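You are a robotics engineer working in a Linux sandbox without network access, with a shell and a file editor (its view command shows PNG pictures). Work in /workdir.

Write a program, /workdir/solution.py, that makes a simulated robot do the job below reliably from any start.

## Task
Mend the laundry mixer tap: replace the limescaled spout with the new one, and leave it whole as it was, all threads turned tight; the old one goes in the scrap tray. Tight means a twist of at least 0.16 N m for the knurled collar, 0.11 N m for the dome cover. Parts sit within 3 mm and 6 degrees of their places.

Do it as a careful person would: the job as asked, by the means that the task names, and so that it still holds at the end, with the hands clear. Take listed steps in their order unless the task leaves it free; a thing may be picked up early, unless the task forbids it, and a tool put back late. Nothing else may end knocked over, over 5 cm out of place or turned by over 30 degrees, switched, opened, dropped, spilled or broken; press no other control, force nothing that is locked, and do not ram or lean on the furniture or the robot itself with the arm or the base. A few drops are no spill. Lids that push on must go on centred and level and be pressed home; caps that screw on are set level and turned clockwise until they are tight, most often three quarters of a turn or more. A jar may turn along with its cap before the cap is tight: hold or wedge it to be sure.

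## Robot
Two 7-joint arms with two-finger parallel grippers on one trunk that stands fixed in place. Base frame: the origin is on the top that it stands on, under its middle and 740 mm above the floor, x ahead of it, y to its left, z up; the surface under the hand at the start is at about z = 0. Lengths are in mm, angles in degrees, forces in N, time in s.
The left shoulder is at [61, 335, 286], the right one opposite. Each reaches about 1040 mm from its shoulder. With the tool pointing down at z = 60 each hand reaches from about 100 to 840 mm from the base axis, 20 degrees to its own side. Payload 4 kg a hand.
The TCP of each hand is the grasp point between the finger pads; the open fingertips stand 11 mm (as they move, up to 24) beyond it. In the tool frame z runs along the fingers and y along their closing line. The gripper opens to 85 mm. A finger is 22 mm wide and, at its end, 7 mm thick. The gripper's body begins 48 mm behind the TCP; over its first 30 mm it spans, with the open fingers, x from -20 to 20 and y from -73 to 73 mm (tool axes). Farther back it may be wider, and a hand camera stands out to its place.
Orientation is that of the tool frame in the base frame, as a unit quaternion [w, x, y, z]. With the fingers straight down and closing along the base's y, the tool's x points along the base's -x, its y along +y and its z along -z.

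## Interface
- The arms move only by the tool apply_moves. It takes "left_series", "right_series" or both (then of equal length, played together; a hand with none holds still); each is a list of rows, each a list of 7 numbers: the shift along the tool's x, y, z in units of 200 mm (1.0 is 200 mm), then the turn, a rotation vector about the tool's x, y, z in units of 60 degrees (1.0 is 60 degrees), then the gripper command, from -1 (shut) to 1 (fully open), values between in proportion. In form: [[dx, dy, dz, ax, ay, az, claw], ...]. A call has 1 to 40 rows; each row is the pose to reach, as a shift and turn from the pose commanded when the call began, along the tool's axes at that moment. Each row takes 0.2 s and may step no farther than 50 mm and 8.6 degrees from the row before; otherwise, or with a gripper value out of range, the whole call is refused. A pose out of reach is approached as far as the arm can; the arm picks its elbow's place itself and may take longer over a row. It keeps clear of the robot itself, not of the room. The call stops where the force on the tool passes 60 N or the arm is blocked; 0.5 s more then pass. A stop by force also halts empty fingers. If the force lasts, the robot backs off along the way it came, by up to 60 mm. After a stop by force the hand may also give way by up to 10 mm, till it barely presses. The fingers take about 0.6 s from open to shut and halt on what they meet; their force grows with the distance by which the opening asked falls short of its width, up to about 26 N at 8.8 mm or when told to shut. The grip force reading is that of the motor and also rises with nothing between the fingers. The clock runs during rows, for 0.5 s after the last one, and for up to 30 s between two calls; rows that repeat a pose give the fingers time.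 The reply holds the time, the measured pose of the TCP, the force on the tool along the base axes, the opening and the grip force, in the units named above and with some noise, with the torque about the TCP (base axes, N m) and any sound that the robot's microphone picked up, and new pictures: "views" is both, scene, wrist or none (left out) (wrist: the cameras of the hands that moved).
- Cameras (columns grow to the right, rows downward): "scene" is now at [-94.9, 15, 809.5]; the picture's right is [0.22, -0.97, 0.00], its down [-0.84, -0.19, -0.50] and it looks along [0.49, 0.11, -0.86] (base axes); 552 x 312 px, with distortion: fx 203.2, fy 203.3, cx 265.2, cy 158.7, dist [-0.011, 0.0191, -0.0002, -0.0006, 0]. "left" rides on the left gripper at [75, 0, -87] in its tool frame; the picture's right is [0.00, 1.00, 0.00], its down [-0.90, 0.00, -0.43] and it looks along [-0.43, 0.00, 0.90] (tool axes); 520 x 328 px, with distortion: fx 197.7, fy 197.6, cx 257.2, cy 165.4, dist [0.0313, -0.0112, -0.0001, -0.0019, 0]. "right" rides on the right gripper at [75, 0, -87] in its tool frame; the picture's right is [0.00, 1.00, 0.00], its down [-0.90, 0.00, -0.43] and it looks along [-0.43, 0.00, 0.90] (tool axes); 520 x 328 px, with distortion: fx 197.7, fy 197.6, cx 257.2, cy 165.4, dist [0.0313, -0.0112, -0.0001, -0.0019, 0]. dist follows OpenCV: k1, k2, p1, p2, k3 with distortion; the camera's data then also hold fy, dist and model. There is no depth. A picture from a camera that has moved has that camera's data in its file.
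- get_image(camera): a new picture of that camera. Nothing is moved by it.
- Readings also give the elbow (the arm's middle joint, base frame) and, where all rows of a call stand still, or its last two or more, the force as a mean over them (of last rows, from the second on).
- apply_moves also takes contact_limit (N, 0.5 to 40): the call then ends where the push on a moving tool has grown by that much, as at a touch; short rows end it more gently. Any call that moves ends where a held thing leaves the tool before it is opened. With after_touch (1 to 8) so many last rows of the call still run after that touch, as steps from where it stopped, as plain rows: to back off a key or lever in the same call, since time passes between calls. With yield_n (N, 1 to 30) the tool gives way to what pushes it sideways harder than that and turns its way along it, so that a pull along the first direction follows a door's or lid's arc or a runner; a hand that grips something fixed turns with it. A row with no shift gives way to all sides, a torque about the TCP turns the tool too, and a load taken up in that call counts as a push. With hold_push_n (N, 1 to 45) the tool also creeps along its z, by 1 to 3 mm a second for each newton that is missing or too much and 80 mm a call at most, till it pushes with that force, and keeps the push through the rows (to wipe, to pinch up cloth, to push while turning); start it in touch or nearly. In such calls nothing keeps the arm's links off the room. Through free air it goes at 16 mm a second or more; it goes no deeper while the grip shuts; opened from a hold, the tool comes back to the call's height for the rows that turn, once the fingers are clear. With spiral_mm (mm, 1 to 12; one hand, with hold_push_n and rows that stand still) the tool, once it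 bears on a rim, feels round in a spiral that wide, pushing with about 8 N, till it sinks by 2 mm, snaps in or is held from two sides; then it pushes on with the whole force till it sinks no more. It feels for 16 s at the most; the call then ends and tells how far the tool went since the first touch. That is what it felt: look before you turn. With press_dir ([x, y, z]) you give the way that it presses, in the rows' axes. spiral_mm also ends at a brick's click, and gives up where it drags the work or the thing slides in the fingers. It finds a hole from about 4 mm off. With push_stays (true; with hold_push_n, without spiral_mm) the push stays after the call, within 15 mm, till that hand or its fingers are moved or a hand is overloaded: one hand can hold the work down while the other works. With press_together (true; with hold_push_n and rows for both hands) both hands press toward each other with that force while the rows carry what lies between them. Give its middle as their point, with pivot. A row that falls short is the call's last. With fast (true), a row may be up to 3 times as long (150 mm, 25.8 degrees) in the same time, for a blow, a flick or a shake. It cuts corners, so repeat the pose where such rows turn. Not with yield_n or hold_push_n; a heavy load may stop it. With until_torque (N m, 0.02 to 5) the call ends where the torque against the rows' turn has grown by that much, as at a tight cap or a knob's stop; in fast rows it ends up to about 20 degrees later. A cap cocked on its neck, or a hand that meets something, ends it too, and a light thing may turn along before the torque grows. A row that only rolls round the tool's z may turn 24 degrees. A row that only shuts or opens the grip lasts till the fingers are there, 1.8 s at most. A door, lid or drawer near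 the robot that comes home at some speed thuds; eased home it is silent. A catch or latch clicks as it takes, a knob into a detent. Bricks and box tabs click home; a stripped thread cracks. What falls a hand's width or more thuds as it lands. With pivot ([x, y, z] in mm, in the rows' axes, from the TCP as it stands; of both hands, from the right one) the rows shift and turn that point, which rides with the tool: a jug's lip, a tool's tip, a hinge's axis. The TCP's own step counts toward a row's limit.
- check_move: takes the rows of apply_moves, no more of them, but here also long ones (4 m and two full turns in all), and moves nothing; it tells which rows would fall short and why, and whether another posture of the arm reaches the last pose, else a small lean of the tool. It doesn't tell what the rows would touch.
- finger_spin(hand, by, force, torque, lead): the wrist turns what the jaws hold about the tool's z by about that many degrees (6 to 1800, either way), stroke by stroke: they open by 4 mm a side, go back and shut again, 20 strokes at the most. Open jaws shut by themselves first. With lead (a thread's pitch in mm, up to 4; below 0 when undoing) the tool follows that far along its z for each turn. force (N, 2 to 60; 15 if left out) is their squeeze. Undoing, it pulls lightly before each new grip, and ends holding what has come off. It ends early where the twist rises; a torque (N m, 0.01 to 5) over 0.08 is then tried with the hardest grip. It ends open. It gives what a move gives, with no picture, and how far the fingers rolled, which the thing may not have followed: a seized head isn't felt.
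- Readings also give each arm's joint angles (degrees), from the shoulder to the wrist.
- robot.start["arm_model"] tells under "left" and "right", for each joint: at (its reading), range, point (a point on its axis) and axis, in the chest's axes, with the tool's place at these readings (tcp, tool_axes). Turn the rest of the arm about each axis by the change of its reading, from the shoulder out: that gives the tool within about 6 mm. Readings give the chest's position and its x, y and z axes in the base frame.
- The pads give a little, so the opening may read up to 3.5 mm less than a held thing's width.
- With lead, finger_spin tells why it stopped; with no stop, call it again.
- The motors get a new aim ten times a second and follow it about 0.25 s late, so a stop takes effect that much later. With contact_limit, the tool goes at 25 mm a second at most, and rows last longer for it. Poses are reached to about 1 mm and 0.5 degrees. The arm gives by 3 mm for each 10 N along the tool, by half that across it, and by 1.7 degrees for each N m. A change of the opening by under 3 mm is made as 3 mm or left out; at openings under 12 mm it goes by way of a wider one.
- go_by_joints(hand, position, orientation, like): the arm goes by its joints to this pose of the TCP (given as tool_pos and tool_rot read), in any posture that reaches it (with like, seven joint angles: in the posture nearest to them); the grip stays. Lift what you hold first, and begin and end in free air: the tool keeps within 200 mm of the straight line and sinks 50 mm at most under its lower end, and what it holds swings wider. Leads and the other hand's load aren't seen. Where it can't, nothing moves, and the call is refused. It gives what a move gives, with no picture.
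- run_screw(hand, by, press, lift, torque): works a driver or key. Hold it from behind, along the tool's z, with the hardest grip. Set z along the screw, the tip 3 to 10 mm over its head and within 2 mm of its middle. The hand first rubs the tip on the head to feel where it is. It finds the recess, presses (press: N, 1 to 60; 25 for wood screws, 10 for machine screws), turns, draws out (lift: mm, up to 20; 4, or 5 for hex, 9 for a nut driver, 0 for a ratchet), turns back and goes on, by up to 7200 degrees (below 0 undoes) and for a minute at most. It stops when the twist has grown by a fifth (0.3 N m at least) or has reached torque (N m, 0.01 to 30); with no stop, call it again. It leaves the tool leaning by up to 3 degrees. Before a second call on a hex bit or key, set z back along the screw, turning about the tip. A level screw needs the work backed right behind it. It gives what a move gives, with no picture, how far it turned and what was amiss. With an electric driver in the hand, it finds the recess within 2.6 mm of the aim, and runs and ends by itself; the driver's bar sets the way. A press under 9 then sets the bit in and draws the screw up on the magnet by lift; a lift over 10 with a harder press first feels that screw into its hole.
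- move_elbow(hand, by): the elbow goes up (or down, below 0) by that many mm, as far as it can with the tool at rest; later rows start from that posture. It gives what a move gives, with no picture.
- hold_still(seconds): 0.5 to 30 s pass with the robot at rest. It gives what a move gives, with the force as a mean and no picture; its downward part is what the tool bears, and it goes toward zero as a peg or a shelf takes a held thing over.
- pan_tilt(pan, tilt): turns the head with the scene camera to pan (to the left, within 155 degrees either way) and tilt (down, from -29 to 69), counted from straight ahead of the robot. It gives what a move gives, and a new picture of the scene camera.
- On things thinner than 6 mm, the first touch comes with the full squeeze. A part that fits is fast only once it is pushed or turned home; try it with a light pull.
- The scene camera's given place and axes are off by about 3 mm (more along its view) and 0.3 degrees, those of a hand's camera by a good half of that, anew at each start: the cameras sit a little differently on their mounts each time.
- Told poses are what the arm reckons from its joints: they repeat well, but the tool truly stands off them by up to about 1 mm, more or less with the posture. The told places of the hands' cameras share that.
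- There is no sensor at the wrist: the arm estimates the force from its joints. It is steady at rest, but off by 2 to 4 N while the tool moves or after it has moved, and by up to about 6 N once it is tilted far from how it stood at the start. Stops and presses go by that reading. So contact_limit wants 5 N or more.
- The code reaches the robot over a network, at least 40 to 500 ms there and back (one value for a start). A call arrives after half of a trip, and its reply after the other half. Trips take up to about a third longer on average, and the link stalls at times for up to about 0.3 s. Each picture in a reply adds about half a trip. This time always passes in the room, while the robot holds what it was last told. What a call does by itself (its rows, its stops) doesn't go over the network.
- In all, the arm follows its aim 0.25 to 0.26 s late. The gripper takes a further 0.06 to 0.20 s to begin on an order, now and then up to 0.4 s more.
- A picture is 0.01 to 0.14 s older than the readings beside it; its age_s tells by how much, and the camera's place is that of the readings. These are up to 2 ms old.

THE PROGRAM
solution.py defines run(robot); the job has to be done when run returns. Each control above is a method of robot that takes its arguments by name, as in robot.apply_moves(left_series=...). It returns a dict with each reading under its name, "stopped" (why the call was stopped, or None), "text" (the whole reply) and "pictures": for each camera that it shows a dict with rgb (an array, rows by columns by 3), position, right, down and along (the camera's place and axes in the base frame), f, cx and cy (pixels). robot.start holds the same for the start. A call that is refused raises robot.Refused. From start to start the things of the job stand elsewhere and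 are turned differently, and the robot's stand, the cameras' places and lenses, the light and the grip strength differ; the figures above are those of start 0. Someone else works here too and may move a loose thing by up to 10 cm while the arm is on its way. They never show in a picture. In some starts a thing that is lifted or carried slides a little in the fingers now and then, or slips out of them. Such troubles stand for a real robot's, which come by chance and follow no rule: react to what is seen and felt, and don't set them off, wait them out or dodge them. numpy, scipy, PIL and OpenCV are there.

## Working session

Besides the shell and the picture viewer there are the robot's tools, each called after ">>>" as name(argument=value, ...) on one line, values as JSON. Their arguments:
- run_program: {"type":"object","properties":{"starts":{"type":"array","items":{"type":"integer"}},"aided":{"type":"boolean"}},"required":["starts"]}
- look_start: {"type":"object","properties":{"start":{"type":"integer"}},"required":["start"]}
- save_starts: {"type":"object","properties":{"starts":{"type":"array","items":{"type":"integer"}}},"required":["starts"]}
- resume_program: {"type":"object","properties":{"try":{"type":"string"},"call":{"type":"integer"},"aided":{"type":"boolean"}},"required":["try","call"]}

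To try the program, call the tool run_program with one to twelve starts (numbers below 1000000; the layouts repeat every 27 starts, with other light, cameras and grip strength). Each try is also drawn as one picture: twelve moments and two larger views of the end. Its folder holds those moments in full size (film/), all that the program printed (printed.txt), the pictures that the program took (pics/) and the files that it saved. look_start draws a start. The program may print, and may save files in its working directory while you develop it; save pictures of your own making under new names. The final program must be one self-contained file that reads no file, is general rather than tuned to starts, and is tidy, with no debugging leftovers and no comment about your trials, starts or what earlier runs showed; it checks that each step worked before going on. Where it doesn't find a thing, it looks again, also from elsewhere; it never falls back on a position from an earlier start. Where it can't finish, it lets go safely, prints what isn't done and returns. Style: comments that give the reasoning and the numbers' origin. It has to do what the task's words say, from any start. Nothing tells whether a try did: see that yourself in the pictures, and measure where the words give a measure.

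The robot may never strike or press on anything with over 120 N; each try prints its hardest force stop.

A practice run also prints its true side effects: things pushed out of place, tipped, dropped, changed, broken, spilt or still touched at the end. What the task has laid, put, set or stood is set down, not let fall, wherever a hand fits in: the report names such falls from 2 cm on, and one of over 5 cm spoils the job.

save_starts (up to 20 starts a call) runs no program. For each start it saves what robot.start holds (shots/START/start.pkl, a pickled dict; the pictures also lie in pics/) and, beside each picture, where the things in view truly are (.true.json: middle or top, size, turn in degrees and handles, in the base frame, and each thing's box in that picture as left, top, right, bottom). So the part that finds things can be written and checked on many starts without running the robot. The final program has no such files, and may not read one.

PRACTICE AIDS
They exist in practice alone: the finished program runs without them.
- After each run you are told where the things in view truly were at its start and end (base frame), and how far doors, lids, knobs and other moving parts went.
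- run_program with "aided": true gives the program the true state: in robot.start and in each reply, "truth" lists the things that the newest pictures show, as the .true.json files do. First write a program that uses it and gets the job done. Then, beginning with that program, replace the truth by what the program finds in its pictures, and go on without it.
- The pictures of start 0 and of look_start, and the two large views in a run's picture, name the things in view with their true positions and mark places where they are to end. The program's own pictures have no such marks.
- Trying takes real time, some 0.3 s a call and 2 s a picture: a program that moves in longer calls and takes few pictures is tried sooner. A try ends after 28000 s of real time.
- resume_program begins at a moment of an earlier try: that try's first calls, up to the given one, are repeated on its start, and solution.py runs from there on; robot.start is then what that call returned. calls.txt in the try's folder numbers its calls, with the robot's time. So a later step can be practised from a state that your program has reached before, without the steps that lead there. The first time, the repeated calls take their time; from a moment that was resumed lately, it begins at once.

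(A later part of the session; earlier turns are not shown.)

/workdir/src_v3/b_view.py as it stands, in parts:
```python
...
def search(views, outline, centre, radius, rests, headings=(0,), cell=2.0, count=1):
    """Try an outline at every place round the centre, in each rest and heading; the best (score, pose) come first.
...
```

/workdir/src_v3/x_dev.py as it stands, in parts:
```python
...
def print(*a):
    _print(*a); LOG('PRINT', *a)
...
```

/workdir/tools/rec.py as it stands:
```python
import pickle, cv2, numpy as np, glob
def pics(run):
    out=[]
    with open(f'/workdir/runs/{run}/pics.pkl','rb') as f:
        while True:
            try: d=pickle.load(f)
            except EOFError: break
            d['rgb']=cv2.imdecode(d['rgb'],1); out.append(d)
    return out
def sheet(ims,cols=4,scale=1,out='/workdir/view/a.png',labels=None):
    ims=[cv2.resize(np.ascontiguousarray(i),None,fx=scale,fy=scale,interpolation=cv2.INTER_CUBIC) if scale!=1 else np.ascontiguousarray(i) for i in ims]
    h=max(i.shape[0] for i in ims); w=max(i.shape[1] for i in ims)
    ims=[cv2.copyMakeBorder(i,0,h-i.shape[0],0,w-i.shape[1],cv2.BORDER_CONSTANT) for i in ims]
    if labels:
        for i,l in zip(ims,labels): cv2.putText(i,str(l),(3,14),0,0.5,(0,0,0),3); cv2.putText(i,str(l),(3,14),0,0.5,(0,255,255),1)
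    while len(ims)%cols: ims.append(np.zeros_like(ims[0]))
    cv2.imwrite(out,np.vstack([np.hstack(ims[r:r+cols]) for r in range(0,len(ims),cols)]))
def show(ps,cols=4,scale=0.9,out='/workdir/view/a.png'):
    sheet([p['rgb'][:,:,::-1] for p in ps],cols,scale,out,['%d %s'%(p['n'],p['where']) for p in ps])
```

```bash
cd /workdir && grep -B7 "no way there" runs/030_start9/log.txt | grep -v "^PRINT" | cut -c1-260 | head -70
```

```text
#351 t724 r call<move<pinch<recover p 398.1 -367.1 28.7 h -42.5 tl -0.1 0.1 F 0.0 1.8 -0.2 Mz -0.06 w 46.8 g 0 J -3 34 5 127 -9 20 -27
#352 t725 r call<jaws<grasp<pinch p 398.1 -367.2 28.7 h -42.6 tl -0.1 0.0 F -0.4 1.1 -0.9 Mz -0.13 w 20.9 g 29 J -3 34 5 127 -9 20 -27
#353 t728 r call<move<lift<hooked p 398.2 -366.6 78.5 h -42.5 tl -0.2 0.2 F -0.3 1.0 -4.3 Mz 0.00 w 20.9 g 29 J -1 26 8 124 -7 30 -29
#354 t731 r call<move<rise<travel p 399.0 -366.9 330.9 h -42.5 tl -0.2 0.2 F -0.3 1.0 -5.3 Mz 0.02 w 20.9 g 29 J 3 4 10 98 -1 78 -35
#355 t733 r call<move<go<travel p 301.1 -440.3 420.9 h -23.7 tl -0.2 0.2 F -0.7 1.3 -4.9 Mz -0.24 w 20.9 g 29 J -3 -7 18 92 2 95 -2
#356 t734 l call<jaws<hand_over<recover p 300.7 440.1 420.4 h 23.9 tl -0.2 -0.4 F 1.9 -1.2 0.6 Mz -0.07 w 46.8 g 0 J 17 -9 34 93 5 95 -6
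#357 t739 l swing<hand_over<recover<insist p 402.3 114.8 433.6 h 32.9 tl 0.1 -57.2 F 2.0 1.8 0.6 Mz -0.59 w 46.8 g 0 J -41 23 -33 117 -72 85 -39
TROUBLE new spout Refused('it found no way there; nothing moved')
--
#790 t1569 l call<move<pinch<recover p 632.1 -21.4 28.0 h -46.5 tl 8.4 -8.3 F 2.0 -1.2 0.3 Mz -0.10 w 36.7 g 0 J 33 57 6 68 -12 44 24
#791 t1570 l call<jaws<grasp<pinch p 632.1 -21.3 27.6 h -46.5 tl 8.4 -8.3 F 2.2 -1.1 0.1 Mz -0.11 w 18.0 g 29 J 33 57 6 68 -12 44 24
#792 t1574 l call<move<lift<hooked p 631.8 -20.9 77.2 h -46.4 tl 8.1 -8.4 F 2.5 -0.6 -1.3 Mz -0.17 w 18.0 g 28 J 33 53 7 67 -12 50 24
#793 t1576 l call<move<rise<travel p 632.6 -22.0 329.7 h -46.4 tl 7.9 -8.4 F 1.4 -0.1 0.6 Mz -0.10 w 18.0 g 28 J 32 46 7 34 -9 89 18
#794 t1581 l call<move<go<travel p 300.7 439.9 422.2 h 23.5 tl -0.2 0.3 F 1.4 -2.2 -0.9 Mz -0.02 w 18.0 g 29 J 18 -10 34 92 6 96 -7
#795 t1582 r call<jaws<hand_over<recover p 300.3 -439.9 419.6 h -23.7 tl 0.0 0.2 F 0.0 2.1 -0.5 Mz -0.02 w 70.9 g 0 J -26 -7 -1 92 -0 95 2
#796 t1591 r swing<hand_over<recover<insist p 391.8 -117.2 483.8 h 168.1 tl 0.6 57.2 F 1.4 3.0 0.8 Mz 0.32 w 70.9 g 0 J -70 43 -87 114 126 -56 -55
TROUBLE handle Refused('it found no way there; nothing moved')
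--
#839 t1705 l swing<hand_over<recover<insist p 391.7 119.3 483.9 h 13.6 tl 0.6 -57.2 F 2.4 1.0 0.6 Mz -0.57 w 18.0 g 29 J -44 16 -33 114 -74 91 -40
#840 t1708 l call<move<hand_over<recover p 393.5 9.3 478.3 h 13.4 tl 0.6 -57.2 F 1.9 1.9 -0.3 Mz -0.50 w 18.0 g 29 J -30 16 -39 117 -85 75 -38
#841 t1714 r call<move<hand_over<recover p 406.4 -9.2 420.8 h -13.6 tl 0.6 57.2 F -0.4 2.7 0.4 Mz 0.30 w 70.9 g 0 J -27 25 -38 120 -85 70 -27
#842 t1715 r call<jaws<grasp<hand_over p 406.1 -9.3 420.9 h -14.0 tl 0.6 57.2 F 0.4 3.6 2.0 Mz 0.39 w 44.6 g 29 J -27 25 -38 120 -85 70 -27
#843 t1717 l call<jaws<hand_over<recover p 393.5 9.6 478.5 h 13.4 tl 0.6 -57.2 F 2.2 1.9 0.8 Mz -0.57 w 44.3 g 0 J -30 16 -39 117 -85 75 -38
#844 t1719 l call<move<hand_over<recover p 393.1 119.5 484.1 h 13.6 tl 0.6 -57.2 F 2.1 1.2 1.1 Mz -0.40 w 44.3 g 0 J -42 16 -32 114 -74 92 -40
#845 t1723 l swing<park<hand_over<recover p 299.9 439.8 419.9 h 23.7 tl -0.1 -0.2 F 1.4 -0.9 1.4 Mz -0.05 w 44.3 g 0 J -28 -7 -2 92 -0 95 2
TROUBLE handle Refused('it found no way there; nothing moved')
TROUBLE handle Refused('it found no way there; nothing moved')
TROUBLE handle Refused('it found no way there; nothing moved')
TROUBLE handle Refused('it found no way there; nothing moved')
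TROUBLE handle Refused('it found no way there; nothing moved')
```

```bash
cd /workdir && cat > tools/merits.py <<'E'
import re,sys,glob,numpy as np
for d in sorted(sum((glob.glob('/workdir/runs/%s_start*'%b) for b in sys.argv[1:]),[])):
    L=[l for l in open(d+'/log.txt') if not l.startswith('#')]
    S=[]
    for i,l in enumerate(L):
        if l.startswith('SIGHT'): S.append(l)
        if l.startswith('FOUND'):
            m=[re.search(r' (170|\d\d) (-?\d\.\d\d)',s) for s in S[-2:]]
            t=L[i+1].strip()
            e=re.search(r'ERR \[(.*)\] (-?\d+)',t)
            err=np.linalg.norm([float(x) for x in e.group(1).split()]) if e else -1
            print(d[14:], 'n%d'%len(S), *[x.group(2) if x else None for x in m], 'err %.0f'%err, e and e.group(2), l.strip()[6:60]); S=[]
E
python tools/merits.py 027 028 029 030 | sort -k4,4n | cut -c1-120 | head -60; grep -h -B3 "hand on something\|blocked" runs/030_start0/log.txt | cut -c1-250 | head -20
```

```text
030_start2 n6 0.39 0.35 err 329 0 glide ring (696.7 -302.0 0.0 h135.0) tilt 0 (0.0 0.0 0
030_start2 n2 0.35 0.36 err 0 0 glide ring (491.9 -43.9 0.0 h-45.0) tilt 0 (0.0 0.0 0.
030_start0 n5 0.40 0.37 err 335 0 new spout (520.7 336.4 54.8 h-149.7) tilt 172 (0.0 0.0
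030_start2 n2 0.40 0.37 err 402 0 glide ring (870.4 -181.1 0.0 h45.0) tilt 0 (0.0 0.0 0.
030_start2 n6 0.41 0.37 err -1 None glide ring (348.4 -250.1 0.0 h135.0) tilt 0 (0.0 0.0 0
030_start7 n2 0.44 0.37 err 115 29 old spout (278.9 0.6 42.8 h114.6) tilt 30 None
030_start6 n2 0.39 0.40 err 346 -94 handle (306.9 -28.6 80.3 h9.4) tilt 80 None
030_start6 n2 0.53 0.40 err 401 -84 handle (410.5 214.4 22.5 h16.1) tilt 90 (0.0 0.0 22.5 
030_start7 n2 0.40 0.40 err 2 9 old spout (327.9 0.4 94.5 h-179.0) tilt 11 None
030_start6 n2 0.52 0.41 err 456 -84 handle (524.8 306.8 22.5 h-138.5) tilt 90 (0.0 0.0 22.
030_start7 n2 0.39 0.41 err 98 171 old spout (361.9 2.7 54.8 h-173.9) tilt 172 (0.0 0.0 5
030_start7 n2 0.42 0.41 err 137 173 old spout (275.5 27.8 90.1 h9.9) tilt 174 None
030_start6 n8 0.50 0.42 err 414 -84 handle (405.0 270.6 22.5 h35.7) tilt 90 (0.0 0.0 22.5 
030_start6 n2 0.59 0.43 err 130 -84 handle (156.2 147.2 22.5 h85.7) tilt 90 (0.0 0.0 22.5 
030_start7 n4 0.55 0.44 err 159 154 old spout (260.3 62.4 73.7 h97.1) tilt 155 None
030_start2 n2 0.49 0.45 err 0 0 glide ring (491.8 -43.8 0.0 h-45.0) tilt 0 (0.0 0.0 0.
030_start7 n2 0.41 0.45 err 75 2 old spout (325.8 -1.8 5.6 h-178.3) tilt 3 None
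030_start9 n2 0.45 0.45 err 12 82 new spout (486.0 -446.6 54.8 h137.5) tilt 172 (0.0 0.0
030_start6 n2 0.51 0.47 err 478 -165 handle (526.4 349.0 8.0 h-140.1) tilt 9 None
030_start4 n2 0.66 0.49 err 3 5 new spout (426.5 -274.2 43.8 h111.0) tilt 95 None
030_start6 n2 0.51 0.50 err 16 -24 new spout (420.4 -158.7 23.7 h152.7) tilt 90 (0.0 0.0 
030_start6 n2 0.48 0.54 err 7 -29 new spout (391.8 -218.0 23.7 h169.0) tilt 90 (0.0 0.0 
030_start5 n2 0.66 0.57 err 1 0 new spout (366.9 -248.3 20.0 h-169.6) tilt 0 (0.0 0.0 
030_start6 n2 0.52 0.58 err 9 -21 new spout (391.9 -209.6 36.1 h168.6) tilt 98 None
030_start4 n2 0.62 0.61 err 2 0 new spout (481.3 -410.2 23.7 h-164.6) tilt 90 (0.0 0.0
030_start6 n2 0.72 0.61 err 0 0 dome cover (570.6 90.1 0.0 h-134.9) tilt 0 (0.0 0.0 0.
029_start101 n2 0.67 0.63 err 1 0 new spout (632.0 3.9 4.9 h-152.1) tilt 12 (0.0 0.0 4.9
030_start7 n2 0.68 0.63 err 5 0 dome cover (471.5 198.7 13.0 h-0.1) tilt 180 (0.0 0.0 
030_start9 n2 0.76 0.63 err 1 0 handle (559.3 181.7 29.5 h-119.8) tilt 174 (0.0 0.0 29
030_start5 n2 0.53 0.64 err 2 -1 new spout (271.2 -98.4 151.4 h-179.9) tilt 28 None
030_start7 n2 0.55 0.64 err 10 -5 handle (476.1 238.5 0.0 h-0.5) tilt 0 (0.0 0.0 0.0 h0.
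030_start9 n2 0.62 0.64 err 3 0 new spout (590.7 -399.6 23.7 h-162.2) tilt 90 (0.0 0.0
029_start107 n2 0.76 0.65 err 2 0 new spout (371.9 -517.3 23.7 h-179.5) tilt 90 (0.0 0.0
030_start6 n2 0.77 0.65 err 2 0 new spout (545.0 176.6 4.9 h-151.0) tilt 12 (0.0 0.0 4
030_start9 n2 0.77 0.65 err 1 0 new spout (473.6 426.1 4.9 h-151.2) tilt 12 (0.0 0.0 4
030_start3 n2 0.74 0.66 err 2 2 old spout (388.1 -174.5 68.1 h161.3) tilt 165 None
030_start4 n2 0.90 0.67 err 1 0 handle (569.3 92.0 0.0 h150.7) tilt 0 (0.0 0.0 0.0 h0.
030_start6 n2 0.70 0.67 err 3 0 new spout (445.7 -506.4 54.8 h143.7) tilt 172 (0.0 0.0
030_start5 n2 0.84 0.68 err 1 0 new spout (479.5 295.4 4.9 h178.5) tilt 12 (0.0 0.0 4.
030_start6 n2 0.79 0.68 err 5 0 dome cover (549.9 49.9 13.0 h0.0) tilt 180 (0.0 0.0 13
030_start7 n2 0.81 0.68 err 2 0 old spout (208.5 146.1 23.7 h162.6) tilt 90 (0.0 0.0 2
030_start0 n6 0.70 0.69 err 3 -1 new spout (271.9 -193.7 69.7 h107.0) tilt 178 None
030_start0 n2 0.70 0.70 err 2 0 old spout (421.3 -1.4 104.3 h179.8) tilt 3 None
030_start5 n2 0.72 0.70 err 1 0 collar (561.0 27.7 0.0 h-89.9) tilt 0 (0.0 0.0 0.0 h0.
030_start7 n2 0.75 0.70 err 5 0 dome cover (459.6 171.0 13.0 h45.0) tilt 180 (0.0 0.0 
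030_start2 n2 0.81 0.71 err 1 0 dome cover (268.9 98.2 0.0 h-134.9) tilt 0 (0.0 0.0 0.
030_start6 n2 0.80 0.71 err -1 None dome cover (580.7 -19.2 13.0 h45.0) tilt 180 (0.0 0.0 
030_start7 n2 0.85 0.71 err 1 0 dome cover (374.4 -402.1 0.0 h-134.9) tilt 0 (0.0 0.0 
030_start9 n2 0.71 0.71 err 2 0 old spout (421.5 -50.3 148.3 h-177.6) tilt 26 None
030_start2 n2 0.73 0.72 err 1 12 dome cover (366.9 -2.4 50.8 h45.1) tilt 12 None
030_start5 n2 0.77 0.74 err 1 0 dome cover (491.9 108.6 0.0 h-135.0) tilt 0 (0.0 0.0 0
030_start4 n2 0.72 0.75 err 0 0 dome cover (313.3 46.7 0.0 h135.1) tilt 0 (0.0 0.0 0.0
030_start6 n2 0.86 0.75 err 1 0 collar (574.5 -20.1 0.0 h0.1) tilt 0 (0.0 0.0 0.0 h0.0
030_start3 n2 0.94 0.77 err 0 0 collar (590.6 210.2 0.0 h0.1) tilt 0 (0.0 0.0 0.0 h0.0
030_start6 n2 0.79 0.78 err 4 0 old spout (579.0 321.6 4.9 h-160.3) tilt 12 (0.0 0.0 4
030_start7 n2 0.77 0.78 err 1 0 old spout (217.1 135.0 4.9 h178.4) tilt 12 (0.0 0.0 4.
030_start7 n2 0.87 0.78 err 1 0 handle (519.9 150.6 0.0 h-119.3) tilt 0 (0.0 0.0 0.0 h
030_start4 n2 0.94 0.79 err 0 0 collar (487.6 248.1 0.0 h-134.8) tilt 0 (0.0 0.0 0.0 h
030_start4 n2 0.79 0.80 err 2 0 new spout (690.3 255.1 4.9 h150.2) tilt 12 (0.0 0.0 4.
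030_start5 n2 0.74 0.80 err 5 0 old spout (358.0 147.0 4.9 h168.1) tilt 12 (0.0 0.0 4.
SIGHT new spout 24 0.29 (473.9 162.7 107.2 h106.3) t96 | 0.23 (493.8 169.9 99.6 h116.7) t91 | 0.22 (476.1 160.6 72.1 h109.0) t87 | 0.21 (492.8 150.0 25.1 h-81.5) t17
#604 t1477 l call<jaws<surround<seek p 539.7 194.7 150.8 h 105.8 tl 0.3 -0.0 F -1.1 -1.1 -0.1 Mz 0.00 w 85.2 g 0 J 41 38 42 91 -28 61 -98
#605 t1480 l call<move<rise<travel p 539.2 195.0 300.9 h 105.8 tl 0.2 -0.1 F -0.7 -1.4 0.8 Mz -0.02 w 85.2 g 0 J 42 30 45 75 -21 83 -104
#606 t1486 l call<move<go<travel p 317.9 823.6 308.4 h 179.3 tl -1.6 -3.7 F -1.4 -8.0 6.0 Mz 0.00 w 84.4 g 0 J -40 46 60 52 -37 102 -96 stops so far: 1 stopped in row 24 (left hand): the arm was blocked (hand on something outside); the commanded pose
PRINT new spout: the left arm did not arrive: stopped in row 24 (left hand): the arm was blocked (hand on something outside); the commanded pose is now the measured one
TROUBLE new spout Trouble('the left arm did not arrive: stopped in row 24 (left hand): the arm was blocked (hand on something outside); the commanded pose is now the measured one')
--
#739 t1821 l call<jaws<surround<seek p 527.2 220.2 150.6 h -134.8 tl 0.3 -1.7 F 0.8 -1.3 1.5 Mz -0.06 w 85.2 g 0 J -15 39 -44 93 29 59 98 stops so far: 1
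#740 t1824 l call<move<rise<travel p 526.0 224.1 300.6 h -135.0 tl 0.4 -1.8 F -0.7 -0.6 0.7 Mz 0.08 w 85.2 g 0 J -17 31 -48 77 21 81 104 stops so far: 1
#741 t1825 l lift_elbow<travel<circle<surround p 526.1 224.1 300.3 h -135.0 tl 0.3 -1.7 F -0.6 -1.4 1.1 Mz -0.09 w 85.2 g 0 J -5 26 -27 78 10 78 114 left hand out of reach, approached as far as the arm can: row 1 stops so far: 1
#742 t1830 l call<move<go<travel p 355.8 841.0 280.0 h -58.4 tl 0.3 -2.1 F -0.1 -0.9 1.3 Mz 0.02 w 85.2 g 0 J -60 43 1 48 -2 91 120 the left forearm leant on something, up to 46 N stops so far: 2 stopped in row 22 (left hand): the arm was blocked; th
PRINT new spout: the left arm did not arrive: stopped in row 22 (left hand): the arm was blocked; the commanded pose is now the measured one
TROUBLE new spout Trouble('the left arm did not arrive: stopped in row 22 (left hand): the arm was blocked; the commanded pose is now the measured one')
--
SIGHT new spout 24 0.28 (432.6 157.2 23.7 h106.3) t90 | 0.27 (441.1 163.0 23.7 h111.4) t90 | 0.25 (444.4 156.0 106.3 h96.3) t98 | 0.25 (462.1 161.7 99.7 h103.0) t90
#870 t2183 l call<jaws<surround<seek p 504.0 198.7 150.3 h 104.8 tl 0.3 -0.2 F -0.6 -1.3 1.6 Mz 0.06 w 85.2 g 0 J 42 34 39 98 -25 57 -98 stops so far: 2
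#871 t2185 l call<move<rise<travel p 503.6 198.2 300.8 h 104.8 tl 0.4 -0.2 F -0.9 0.1 -0.7 Mz 0.02 w 85.2 g 0 J 45 25 44 82 -18 80 -105 stops so far: 2
#872 t2191 l call<move<go<travel p 323.4 824.2 309.8 h 179.4 tl -1.6 -3.5 F 0.1 -8.9 5.0 Mz 0.26 w 84.4 g 0 J -41 46 58 51 -37 102 -97 stops so far: 3 stopped in row 24 (left hand): the arm was blocked (hand on something outside); the commanded pose 
PRINT new spout: the left arm did not arrive: stopped in row 24 (left hand): the arm was blocked (hand on something outside); the commanded pose is now the measured one
TROUBLE new spout Trouble('the left arm did not arrive: stopped in row 24 (left hand): the arm was blocked (hand on something outside); the commanded pose is now the measured one')
```

```bash
cd /workdir && tools/rv 030_start7 220 | grep -A14 "old spout Lost('the fingers" | head -30; ls runs/030_start7 runs/030_start7/film | head -40
```

```text
>>> old spout Lost('the fingers did not find it')
SIGHT old spout 170 0.41 (333 1 103 h-180) t20 | 0.41 (319 -0 136 h-178) t176 | 0.40 (331 0 103 h179) t17 | 0.39 (323 0 81 h-177) t4
SIGHT old spout 24 0.45 (325 -1 5 h-178) t3 | 0.42 (336 5 106 h178) t21 | 0.41 (320 3 44 h-160) t87 | 0.41 (327 -11 47 h-157) t72
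FOUND old spout (325 -1 5 h-178) tilt 3 None
TRUE limescaled spout [242.0, -3.0, 117.0] tilt 1 ERR [  4   0 -74.8] 2
PINCH left -93 (257 -2 56 h-178) [ -0. -12.   0.]
>>> old spout Trouble('the fingers did not find it')
SIGHT old spout 170 0.41 (241 118 55 h76) t107 | 0.36 (335 0 105 h179) t22 | 0.36 (333 -158 23 h-11) t90 | 0.35 (235 145 23 h79) t90
SIGHT old spout 24 0.30 (235 121 23 h74) t90 | 0.27 (243 133 23 h-64) t90 | 0.26 (223 140 23 h124) t90 | 0.24 (220 142 23 h69) t90
SIGHT old spout 170 0.55 (271 63 54 h13) t172 | 0.51 (271 50 23 h-6) t90 | 0.51 (253 62 4 h9) t12 | 0.51 (269 65 54 h12) t172
SIGHT old spout 24 0.44 (260 62 73 h97) t155 | 0.44 (255 54 21 h105) t11 | 0.41 (261 63 76 h108) t169 | 0.40 (284 71 44 h90) t77
FOUND old spout (260 62 73 h97) tilt 155 None
TRUE limescaled spout [241.0, -3.0, 117.0] tilt 1 ERR [ -2 149.  -55. ] 154
PINCH right -1 (239 134 69 h97) [0. 0. 0.]
>>> old spout Trouble('the fingers did not find it')
runs/030_start7:
calls.txt
film
film.png
log.txt
pics
pics.pkl
printed.txt
rec
solution.py
start.pkl

runs/030_start7/film:
00_0s.png
01_52s.png
02_109s.png
03_162s.png
04_260s.png
05_401s.png
06_623s.png
07_816s.png
08_1020s.png
09_1195s.png
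10_1472s.png
11_1591s.png
```

```bash
cd /workdir && python - <<'E'
import sys; sys.path.insert(0,'tools')
from rec import *
P=pics('030_start7')
ps=[p for p in P if 340<=p['n']<=375]
print([(p['n'],p['where']) for p in ps])
show([P[0]]+ps[:7],cols=3,scale=1.1)
E
```

```text
[(343, 'look<circle<surround<seek'), (345, 'look<circle<surround<seek'), (347, 'look<circle<surround<seek'), (350, 'look<circle<surround<seek'), (352, 'look<circle<surround<seek'), (354, 'look<circle<surround<seek'), (355, 'DEV<recover<insist'), (368, 'look<circle<surround<seek'), (370, 'look<circle<surround<seek'), (372, 'look<circle<surround<seek')]
```

View /workdir/view/a.png

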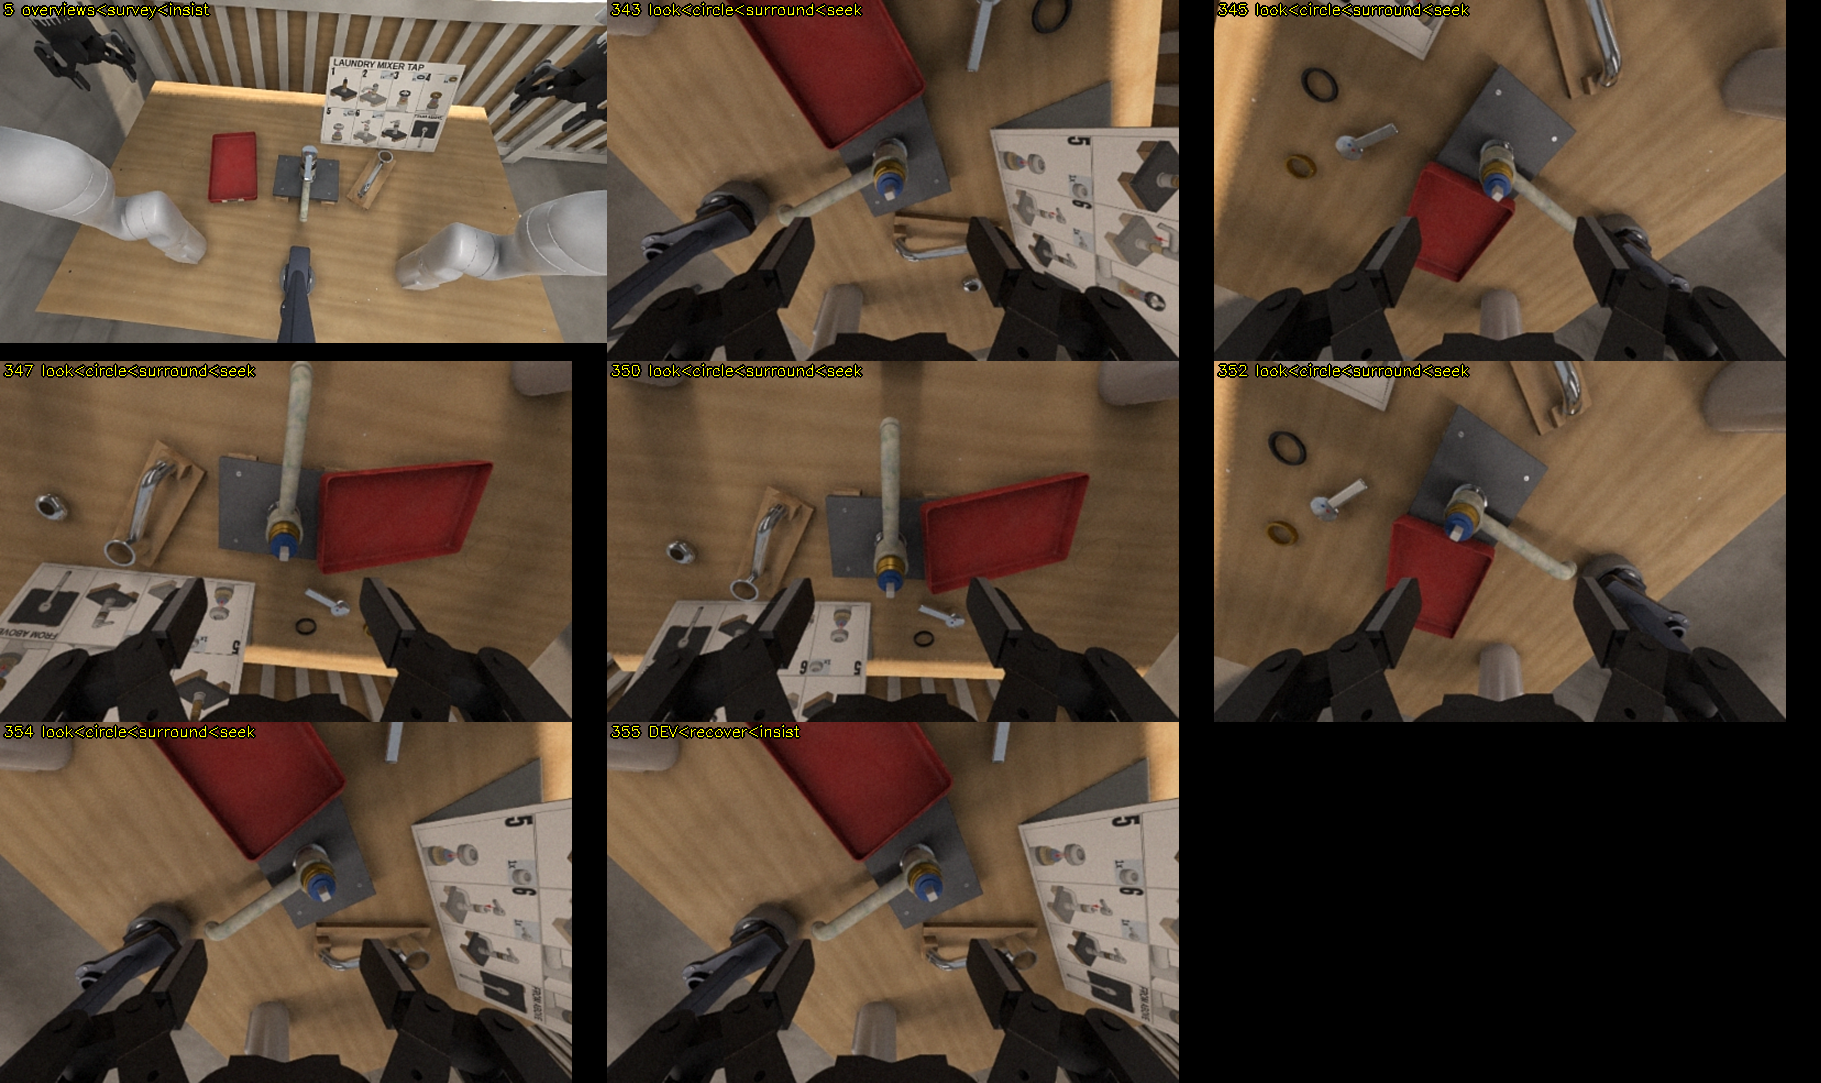

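```bash
cd /workdir && python - <<'E'
import sys; sys.path.insert(0,'tools')
from rec import *
P=pics('030_start7')
ps=[p for p in P if p['n']<=260 and ('DEV' in p['where'])]
print([(p['n'],p['where']) for p in ps])
show(ps[:6],cols=3,scale=1.1)
E
grep -n "PINCH" runs/030_start7/log.txt | head -3; for k in 1 2 3; do n=$(grep -n "PINCH" runs/030_start7/log.txt | sed -n ${k}p | cut -d: -f1); sed -n "$n,$((n+10))p" runs/030_start7/log.txt | cut -c1-200; echo; done
```

```text
[(58, 'DEV<recover<insist'), (93, 'DEV<recover<insist'), (161, 'DEV<recover<insist'), (189, 'DEV<recover<insist'), (235, 'DEV<recover<insist')]
77:PINCH left 2 (534.1 238.0 42.9 h-0.5) [0. 0. 0.]
195:PINCH left -21 (459.6 171.0 13.8 h-15.0) [0. 0. 0.]
230:PINCH left -15 (471.5 198.7 13.8 h-0.1) [0. 0. 0.]
PINCH left 2 (534.1 238.0 42.9 h-0.5) [0. 0. 0.]
#59 t136 l call<jaws<pinch<recover p 515.2 209.6 149.6 h 106.8 tl -0.0 0.2 F -0.5 -1.1 -1.2 Mz 0.14 w 37.2 g 0 J 37 34 34 96 -22 57 -102
#60 t138 l call<move<rise<travel p 515.2 209.5 301.0 h 106.8 tl 0.0 0.3 F 0.2 -2.1 -2.8 Mz 0.05 w 37.2 g 0 J 39 25 37 80 -15 80 -108
#61 t142 l call<move<go<travel p 534.1 237.7 300.5 h -0.5 tl -0.1 0.1 F -0.3 -1.6 -2.7 Mz 0.09 w 37.2 g 0 J 19 25 13 76 -5 80 -6
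#62 t151 l call<move<lower<pinch p 533.6 238.2 103.0 h -0.5 tl -0.1 0.2 F -0.7 -2.1 -1.8 Mz 0.14 w 37.2 g 0 J 19 37 12 96 -9 48 -2
#63 t153 l call<move<lower<pinch p 533.8 238.3 67.9 h -0.3 tl -0.2 0.2 F -0.5 -1.6 -1.6 Mz 0.15 w 37.2 g 0 J 18 40 11 98 -10 44 -2
#64 t156 l call<move<lower<pinch p 533.6 238.3 40.0 h -0.5 tl -0.1 0.1 F 0.0 -2.8 -1.5 Mz 0.11 w 37.2 g 0 J 17 43 10 99 -11 40 -1
#65 t157 l call<move<pinch<recover p 533.5 238.4 43.3 h -0.5 tl -0.1 0.1 F -1.2 -1.6 -2.4 Mz -0.02 w 37.2 g 0 J 18 43 10 98 -11 40 -1
#66 t158 l call<jaws<grasp<pinch p 533.4 238.3 43.1 h -0.3 tl -0.1 0.2 F -1.4 -2.0 -2.4 Mz 0.00 w 17.6 g 37 J 18 43 10 99 -11 40 -1
#67 t162 l call<move<lift<hooked p 534.4 238.3 93.9 h -0.5 tl 0.0 0.1 F -1.4 -1.0 -3.1 Mz 0.00 w 17.6 g 37 J 18 38 11 97 -9 47 -2
#68 t164 l call<move<rise<travel p 533.2 238.0 334.0 h -0.3 tl -0.1 0.2 F -0.3 -0.4 -4.6 Mz -0.04 w 17.6 g 37 J 20 24 15 72 -6 85 -6

PINCH left -21 (459.6 171.0 13.8 h-15.0) [0. 0. 0.]
#162 t356 l call<jaws<pinch<recover p 461.5 152.0 149.5 h 97.1 tl -0.1 0.1 F -0.2 -0.5 -1.7 Mz 0.01 w 73.9 g 0 J 44 29 29 102 -18 53 -104
#163 t358 l call<move<rise<travel p 461.4 151.9 300.1 h 97.1 tl 0.2 0.0 F -1.0 -0.2 -1.8 Mz -0.12 w 73.9 g 0 J 46 20 32 86 -11 77 -111
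#164 t363 l call<move<go<travel p 459.5 171.0 300.0 h -15.1 tl 0.1 0.2 F -0.4 -1.8 -1.1 Mz 0.12 w 73.9 g 0 J 31 17 12 87 -4 76 -3
#165 t372 l call<move<lower<pinch p 458.8 171.1 102.6 h -15.1 tl 0.0 0.2 F 0.2 -1.1 -0.4 Mz 0.09 w 73.9 g 0 J 28 31 9 107 -7 42 -0
#166 t375 l call<move<lower<pinch p 459.2 172.8 41.6 h -14.9 tl 0.3 0.5 F -1.6 0.1 5.6 Mz 0.18 w 74.8 g 2 J 28 38 9 110 -9 33 2
#167 t379 l call<move<lower<pinch p 460.7 171.0 17.8 h -15.1 tl 0.4 0.1 F -0.3 -1.0 1.2 Mz 0.13 w 77.7 g 2 J 27 41 8 110 -10 29 3 stopped in row 16 (left hand): the force on the tool changed by as muc
#168 t380 l call<move<lower<pinch p 460.7 171.2 17.7 h -15.1 tl 0.5 -0.3 F -1.4 -1.6 0.9 Mz 0.12 w 77.7 g 2 J 26 41 7 110 -10 29 3 stopped in row 4 (left hand): the force on the tool changed by as muc
#169 t381 l call<move<pinch<recover p 458.8 170.8 25.3 h -15.1 tl 0.0 0.3 F -0.8 -1.4 -0.3 Mz 0.12 w 76.8 g 0 J 27 40 8 110 -10 31 2
#170 t387 l call<jaws<grasp<pinch p 459.9 171.6 25.4 h -15.3 tl 0.1 0.1 F 0.1 -1.0 0.8 Mz 0.17 w 26.8 g 24 J 27 40 8 110 -10 30 3
PRINT dome cover: the fingers did not find it

PINCH left -15 (471.5 198.7 13.8 h-0.1) [0. 0. 0.]
#190 t428 l call<jaws<pinch<recover p 475.7 179.4 149.5 h 101.2 tl 0.2 0.0 F -1.1 -1.0 -3.1 Mz 0.05 w 74.4 g 0 J 38 29 26 102 -15 52 -107
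#191 t430 l call<move<rise<travel p 475.0 179.2 299.7 h 101.2 tl 0.2 0.0 F -0.9 -0.6 -2.3 Mz -0.05 w 74.4 g 0 J 40 20 28 86 -9 77 -112
#192 t434 l call<move<go<travel p 471.6 198.7 300.2 h -0.6 tl 0.1 0.3 F -0.1 -0.3 -1.5 Mz -0.02 w 74.4 g 0 J 24 18 9 87 -2 76 -15
#193 t443 l call<move<lower<pinch p 471.4 198.8 102.4 h -0.5 tl 0.0 0.3 F -0.8 -0.9 -1.0 Mz 0.22 w 74.4 g 0 J 22 32 7 106 -5 43 -13
#194 t447 l call<move<lower<pinch p 471.8 199.3 37.8 h -0.5 tl 0.0 0.3 F -0.4 -1.3 -0.4 Mz 0.14 w 74.4 g 0 J 21 39 6 109 -6 33 -12
#195 t450 l call<move<lower<pinch p 471.0 199.2 18.2 h -0.5 tl 0.0 0.5 F -1.4 -1.1 -0.4 Mz 0.01 w 74.4 g 0 J 22 41 5 110 -6 30 -12 stopped in row 14 (left hand): the force on the tool changed by as mu
#196 t452 l call<move<lower<pinch p 471.1 198.8 18.1 h -0.5 tl 0.0 0.6 F -1.9 -1.4 0.7 Mz -0.01 w 74.4 g 0 J 22 41 5 109 -6 30 -12 stopped in row 4 (left hand): the force on the tool changed by as muc
#197 t452 l call<move<pinch<recover p 471.4 199.5 25.1 h -0.5 tl 0.1 0.3 F -0.9 -0.7 -2.6 Mz -0.02 w 74.4 g 0 J 21 40 5 109 -6 31 -12
#198 t458 l call<jaws<grasp<pinch p 471.4 199.0 26.3 h -0.3 tl 0.0 0.3 F 0.4 -1.0 1.9 Mz 0.03 w 50.4 g 37 J 21 40 5 109 -6 31 -12
#199 t461 l call<move<lift<hooked p 471.6 198.9 74.6 h -0.5 tl 0.2 -0.1 F -1.5 -0.5 -3.1 Mz 0.00 w 50.4 g 37 J 22 34 6 108 -5 38 -12
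```

View /workdir/view/a.png

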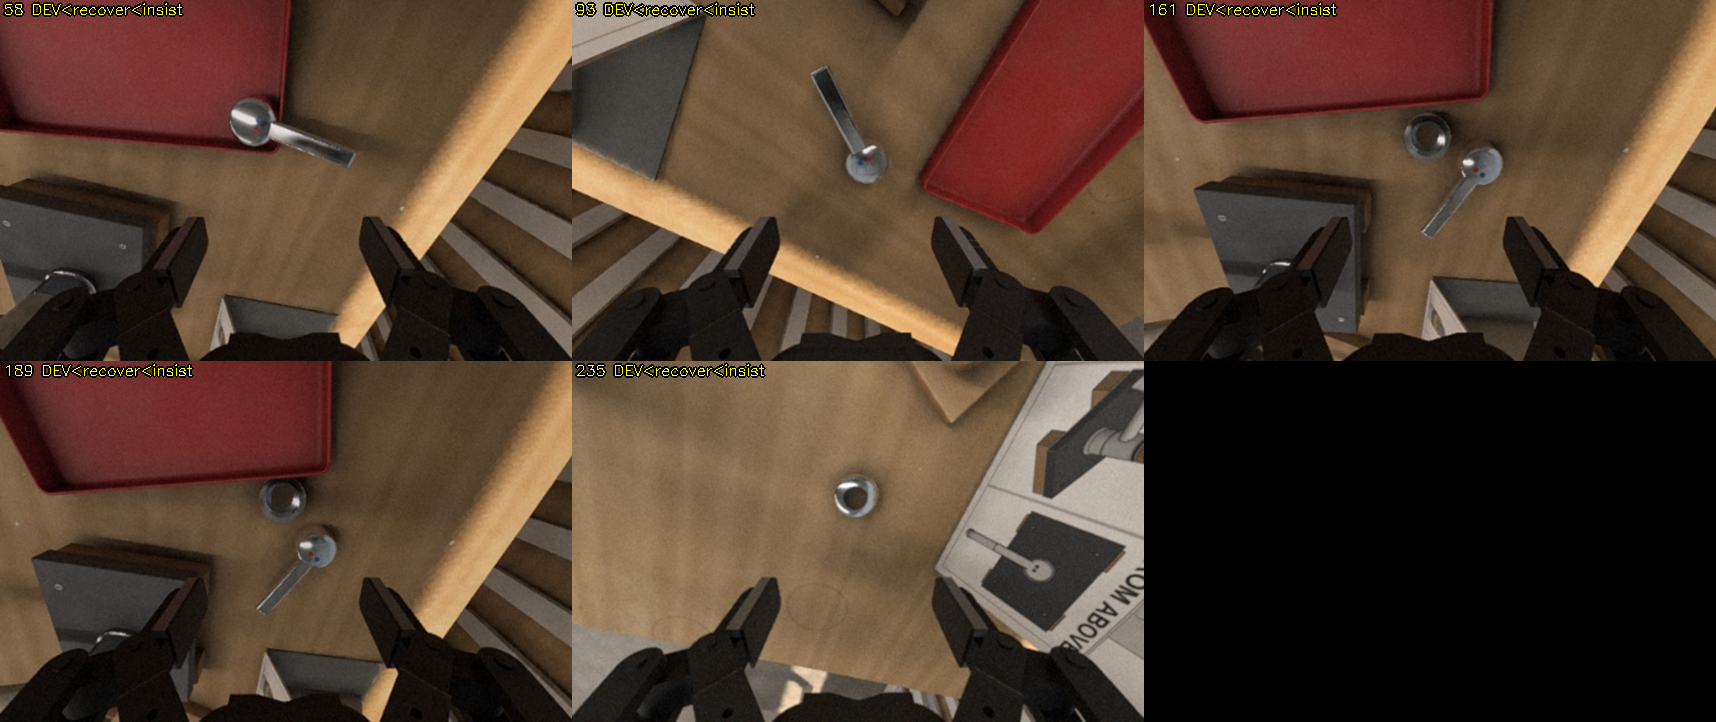

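```bash
cd /workdir && python - <<'E'
import sys; sys.path.insert(0,'tools')
from rec import *
P=pics('030_start2')
L=[l for l in open('runs/030_start2/log.txt')]
k=[i for i,l in enumerate(L) if l.startswith('FOUND glide ring')][0]
n=int(L[k+1].split()[0][1:])
print(''.join(l[:210]+'\n'*(len(l)>210) for l in L[k-2:k+16]))
ps=[p for p in P if p['n']<=n][-7:-1]
show(ps,cols=3,scale=1.1)
E
```

```text
#234 pic left look<circle<surround<seek
SIGHT glide ring 24 0.45 (491.8 -43.8 0.0 h-45.0) t0 | 0.40 (503.7 -40.3 20.0 h-5.9) t50 | 0.39 (500.3 -43.2 0.3 h0.3) t44 | 0.38 (498.3 -43.4 0.0 h-45.0) t0
FOUND glide ring (491.8 -43.8 0.0 h-45.0) tilt 0 (0.0 0.0 0.0 h0.0)
#235 pic left DEV<recover<insist
TRUE glide ring [492.0, -44.0, 4.0] tilt 0 ERR [-0.2  0.2  0. ] 0
PINCH left -33 (493.8 -43.8 13.2 h0.0) [ -0. -12.   0.]
#236 t517 l call<jaws<pinch<recover p 505.9 -8.6 300.0 h 79.2 tl 0.0 0.2 F 0.3 -0.6 -1.1 Mz 0.09 w 76.0 g 0 J 47 36 22 58 -13 88 -108
#237 t520 l call<move<go<travel p 493.7 -43.9 299.2 h 0.0 tl -11.6 -0.0 F 3.3 -2.0 -0.9 Mz -0.03 w 76.0 g 0 J 38 47 2 37 -9 105 -37
#238 t529 l call<move<lower<pinch p 494.3 -44.2 102.3 h 0.1 tl -11.6 -0.0 F 1.4 -1.4 -1.0 Mz 0.09 w 76.0 g 0 J 38 53 2 62 -8 75 -34
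#239 t532 l call<move<lower<pinch p 494.7 -44.4 64.9 h 0.1 tl -11.6 -0.0 F 0.8 -0.8 0.2 Mz -0.04 w 76.0 g 0 J 38 56 1 63 -9 70 -33 stopped in row 10 (left hand): the force on the tool changed by as much as was 
#240 t534 l call<move<lower<pinch p 494.9 -44.6 64.9 h 0.1 tl -11.6 -0.0 F 0.6 -0.5 0.3 Mz -0.05 w 76.0 g 0 J 38 56 1 63 -9 70 -33 stopped in row 4 (left hand): the force on the tool changed by as much as was a
#241 t535 l call<move<lower<pinch p 494.7 -44.6 64.9 h 0.1 tl -11.6 -0.0 F 0.3 -0.3 0.3 Mz -0.05 w 76.0 g 0 J 38 56 1 63 -9 70 -33 stopped in row 4 (left hand): the force on the tool changed by as much as was a
#242 t536 l call<move<pinch<recover p 494.2 -44.1 72.8 h 0.1 tl -11.6 -0.0 F 0.8 -0.7 -2.5 Mz -0.15 w 76.0 g 0 J 38 55 1 63 -9 71 -33
PRINT glide ring: the fingers did not find it
TROUBLE glide ring Trouble('the fingers did not find it')
#243 t537 l call<jaws<let_go<insist p 494.3 -44.1 72.7 h 0.1 tl -11.6 -0.0 F 1.0 -0.5 -2.6 Mz -0.15 w 84.7 g 0 J 38 55 1 63 -9 71 -33
#244 t540 l call<move<rise<let_go p 493.2 -43.2 298.6 h 0.1 tl -11.8 -0.1 F 0.7 -1.4 -0.9 Mz -0.11 w 84.7 g 0 J 37 47 2 38 -8 105 -38
#245 t543 l call<move<go<travel p 420.3 -50.9 299.4 h -46.8 tl 0.1 -0.0 F 1.7 -1.8 0.1 Mz 0.03 w 84.7 g 0 J 43 30 -7 67 4 82 -2
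```

View /workdir/view/a.png

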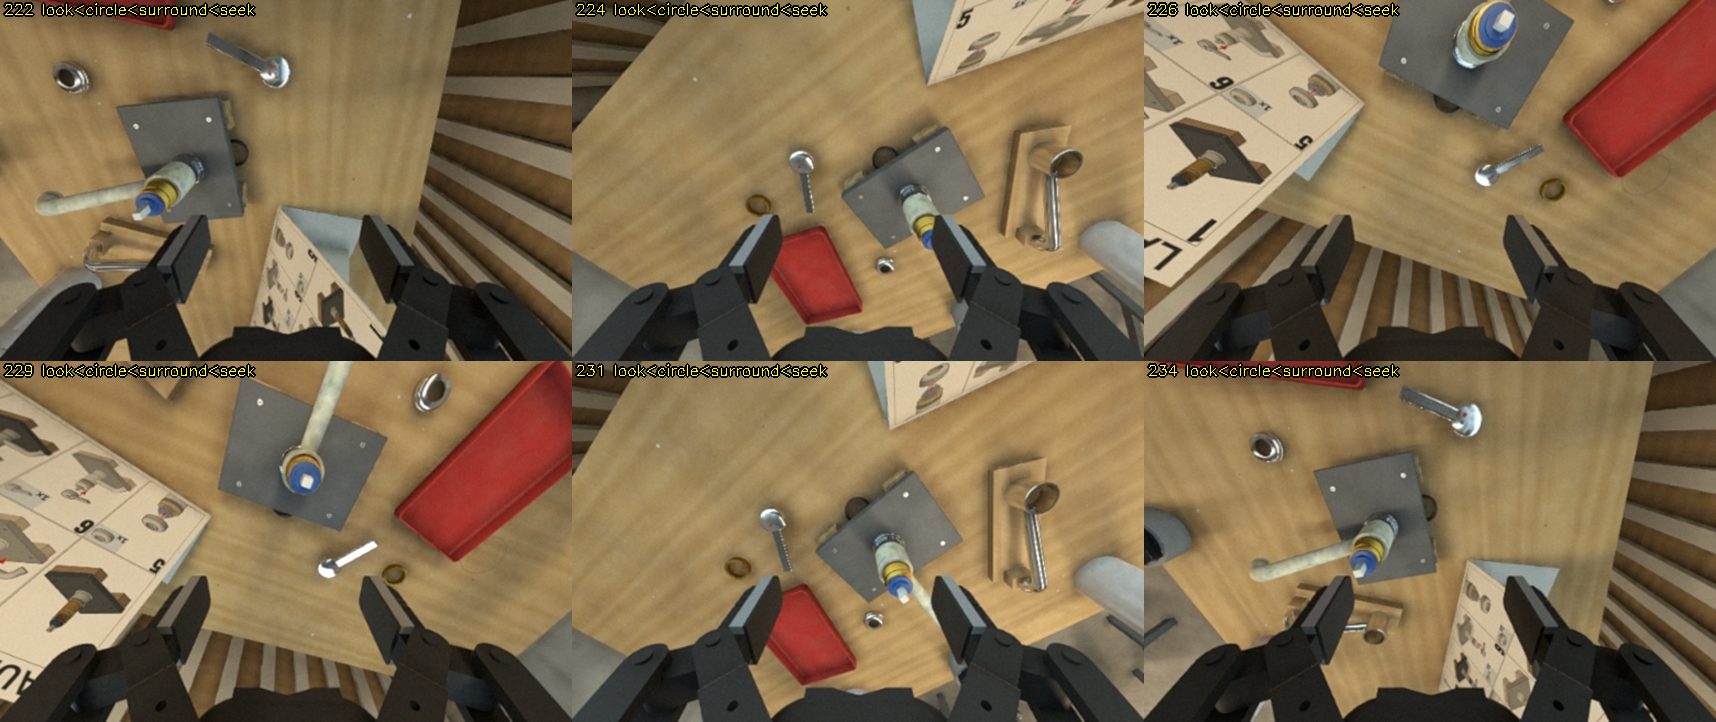

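```bash
cd /workdir && ls -d runs/025*; for d in runs/025*; do echo $d; cut -c1-190 $d/log.txt | head -40; done | head -90
```

```text
runs/025_start21
runs/025_start21
#1 t163 r jaws p 316.6 119.2 231.4 h 64.0 tl -0.1 -0.2 F 1.5 0.2 1.0 Mz 0.04 w 66.5 g 0 J 47 34 -23 77 13 72 -6
#2 t165 r move<rise<travel<park p 317.0 118.5 330.3 h 64.0 tl -0.0 -0.2 F 1.0 1.5 -1.0 Mz -0.20 w 66.5 g 0 J 48 31 -24 63 12 88 -4
#3 t169 r move<go<travel<park p 299.5 -440.0 420.2 h -23.8 tl 0.0 -0.0 F 0.2 1.3 0.6 Mz 0.12 w 66.5 g 0 J -1 -8 20 92 3 95 -3
#4 pic scene 
(209.0 163.0 0.0 h-82.0) {'name': 'dome cover', 'centre': [209.0, 163.0, 9.0], 'size': [48.0, 48.0, 18.0], 'yaw': 8.0, 'tilt': 180, 'foot_top_z': [0.0, 18.0]}
#5 t171 l jaws p 300.9 440.2 419.8 h 23.7 tl -0.1 -0.1 F -1.6 -1.3 0.7 Mz 0.01 w 70.3 g 0 J -17 -7 7 92 1 95 0
#6 t174 l move<go<travel p 208.4 162.7 249.8 h -49.2 tl 0.0 0.1 F -1.7 0.3 2.2 Mz 0.05 w 70.3 g 0 J 12 -8 -30 124 -5 63 9
#7 t176 l move<go<travel p 208.7 162.7 83.7 h -49.2 tl -0.1 0.0 F -2.3 0.8 0.3 Mz 0.02 w 70.3 g 0 J 27 19 -25 143 22 21 -23
#8 pic left look
#9 t179 l move<line_up<reach_down p 209.3 163.0 51.9 h -49.2 tl -0.1 0.0 F -0.9 0.3 1.2 Mz 0.14 w 70.3 g 0 J 13 33 -48 145 66 26 -70
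#10 t180 l move<line_up<reach_down p 209.6 162.6 47.4 h -49.0 tl -0.0 -0.1 F 0.3 0.9 1.0 Mz 0.06 w 70.3 g 0 J 4 43 -63 145 75 39 -82
#11 t181 l move<line_up<reach_down p 209.9 161.9 43.9 h -49.1 tl -0.3 0.1 F -2.0 -1.3 0.0 Mz 0.12 w 70.3 g 0 J -0 64 -85 145 78 66 -91
#12 t182 l move<lower<reach_down p 209.8 161.6 32.5 h -49.2 tl -0.2 0.2 F -1.1 0.2 1.9 Mz 0.20 w 70.3 g 0 J 1 70 -86 145 81 71 -94 left hand out of reach, approached as far as the arm can: r
#13 t184 l move<lower<reach_down p 210.7 160.3 24.2 h -49.2 tl -0.5 0.3 F -0.8 1.1 1.0 Mz 0.22 w 70.3 g 0 J 1 73 -86 145 83 73 -95
#14 t186 l jaws<grasp p 210.5 160.7 24.1 h -49.2 tl -0.4 0.4 F -0.9 1.9 0.9 Mz 0.11 w 47.6 g 40 J 1 73 -86 145 83 73 -95
True
#15 t190 l move<rise p 210.5 160.4 329.9 h -49.2 tl -0.4 0.4 F -1.3 2.2 0.3 Mz -0.02 w 47.6 g 40 J -16 48 -129 111 36 102 -67
[[ 1.00000000e+00  0.00000000e+00  0.00000000e+00]
 [ 0.00000000e+00 -2.22044605e-16 -1.00000000e+00]
 [ 0.00000000e+00  1.00000000e+00 -2.22044605e-16]]
[[ 6.12323400e-17  1.00000000e+00  0.00000000e+00]
 [ 2.22044605e-16 -1.35963107e-32  1.00000000e+00]
 [ 1.00000000e+00 -6.12323400e-17 -2.22044605e-16]]
#16 t195 l move<go p 400.4 -0.9 399.2 h -0.2 tl -0.2 -57.3 F -1.4 -3.9 2.8 Mz 0.13 w 47.6 g 40 J -34 97 -120 122 76 30 -87
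centre [400.          -5.80400448 400.        ]
#17 t199 r move<go p 374.1 -210.3 405.6 h 60.3 tl 25.9 45.7 F -1.1 1.4 -1.2 Mz -0.53 w 66.5 g 0 J 73 -49 58 131 -15 31 62
#18 t202 r move<go p 400.2 -129.7 399.8 h 0.0 tl 0.0 57.3 F -2.8 2.2 -3.3 Mz -0.74 w 66.5 g 0 J 114 -80 77 122 -8 33 81
#19 pic right look
#20 pic left look
#21 t207 r move p 400.1 -29.5 399.7 h 0.0 tl 0.0 57.3 F -2.3 2.3 -2.6 Mz -0.57 w 66.5 g 0 J 129 -78 78 125 -8 14 80
None
#22 pic right look
#23 pic left look
#24 pic scene 
#25 t209 r jaws<grasp p 399.4 -29.8 399.9 h 0.0 tl 0.0 57.3 F -3.5 3.2 -3.4 Mz -0.66 w 47.9 g 40 J 129 -78 78 126 -7 14 80
True
#26 t210 l jaws p 400.6 -1.0 399.3 h -0.2 tl -0.2 -57.3 F -1.9 -3.4 2.7 Mz 0.35 w 70.3 g 0 J -35 97 -120 122 76 29 -87
#27 t212 l move p 401.2 99.5 399.0 h 0.0 tl -0.0 -57.3 F -2.1 -4.0 3.2 Mz 0.33 w 70.3 g 0 J -44 105 -131 121 59 45 -74
#28 pic right look
#29 t216 l lift_elbow<travel<park p 401.0 99.2 399.0 h -0.2 tl -0.2 -57.3 F -2.8 -3.4 2.0 Mz 0.56 w 70.3 g 0 J -60 71 -94 120 -29 31 12
```

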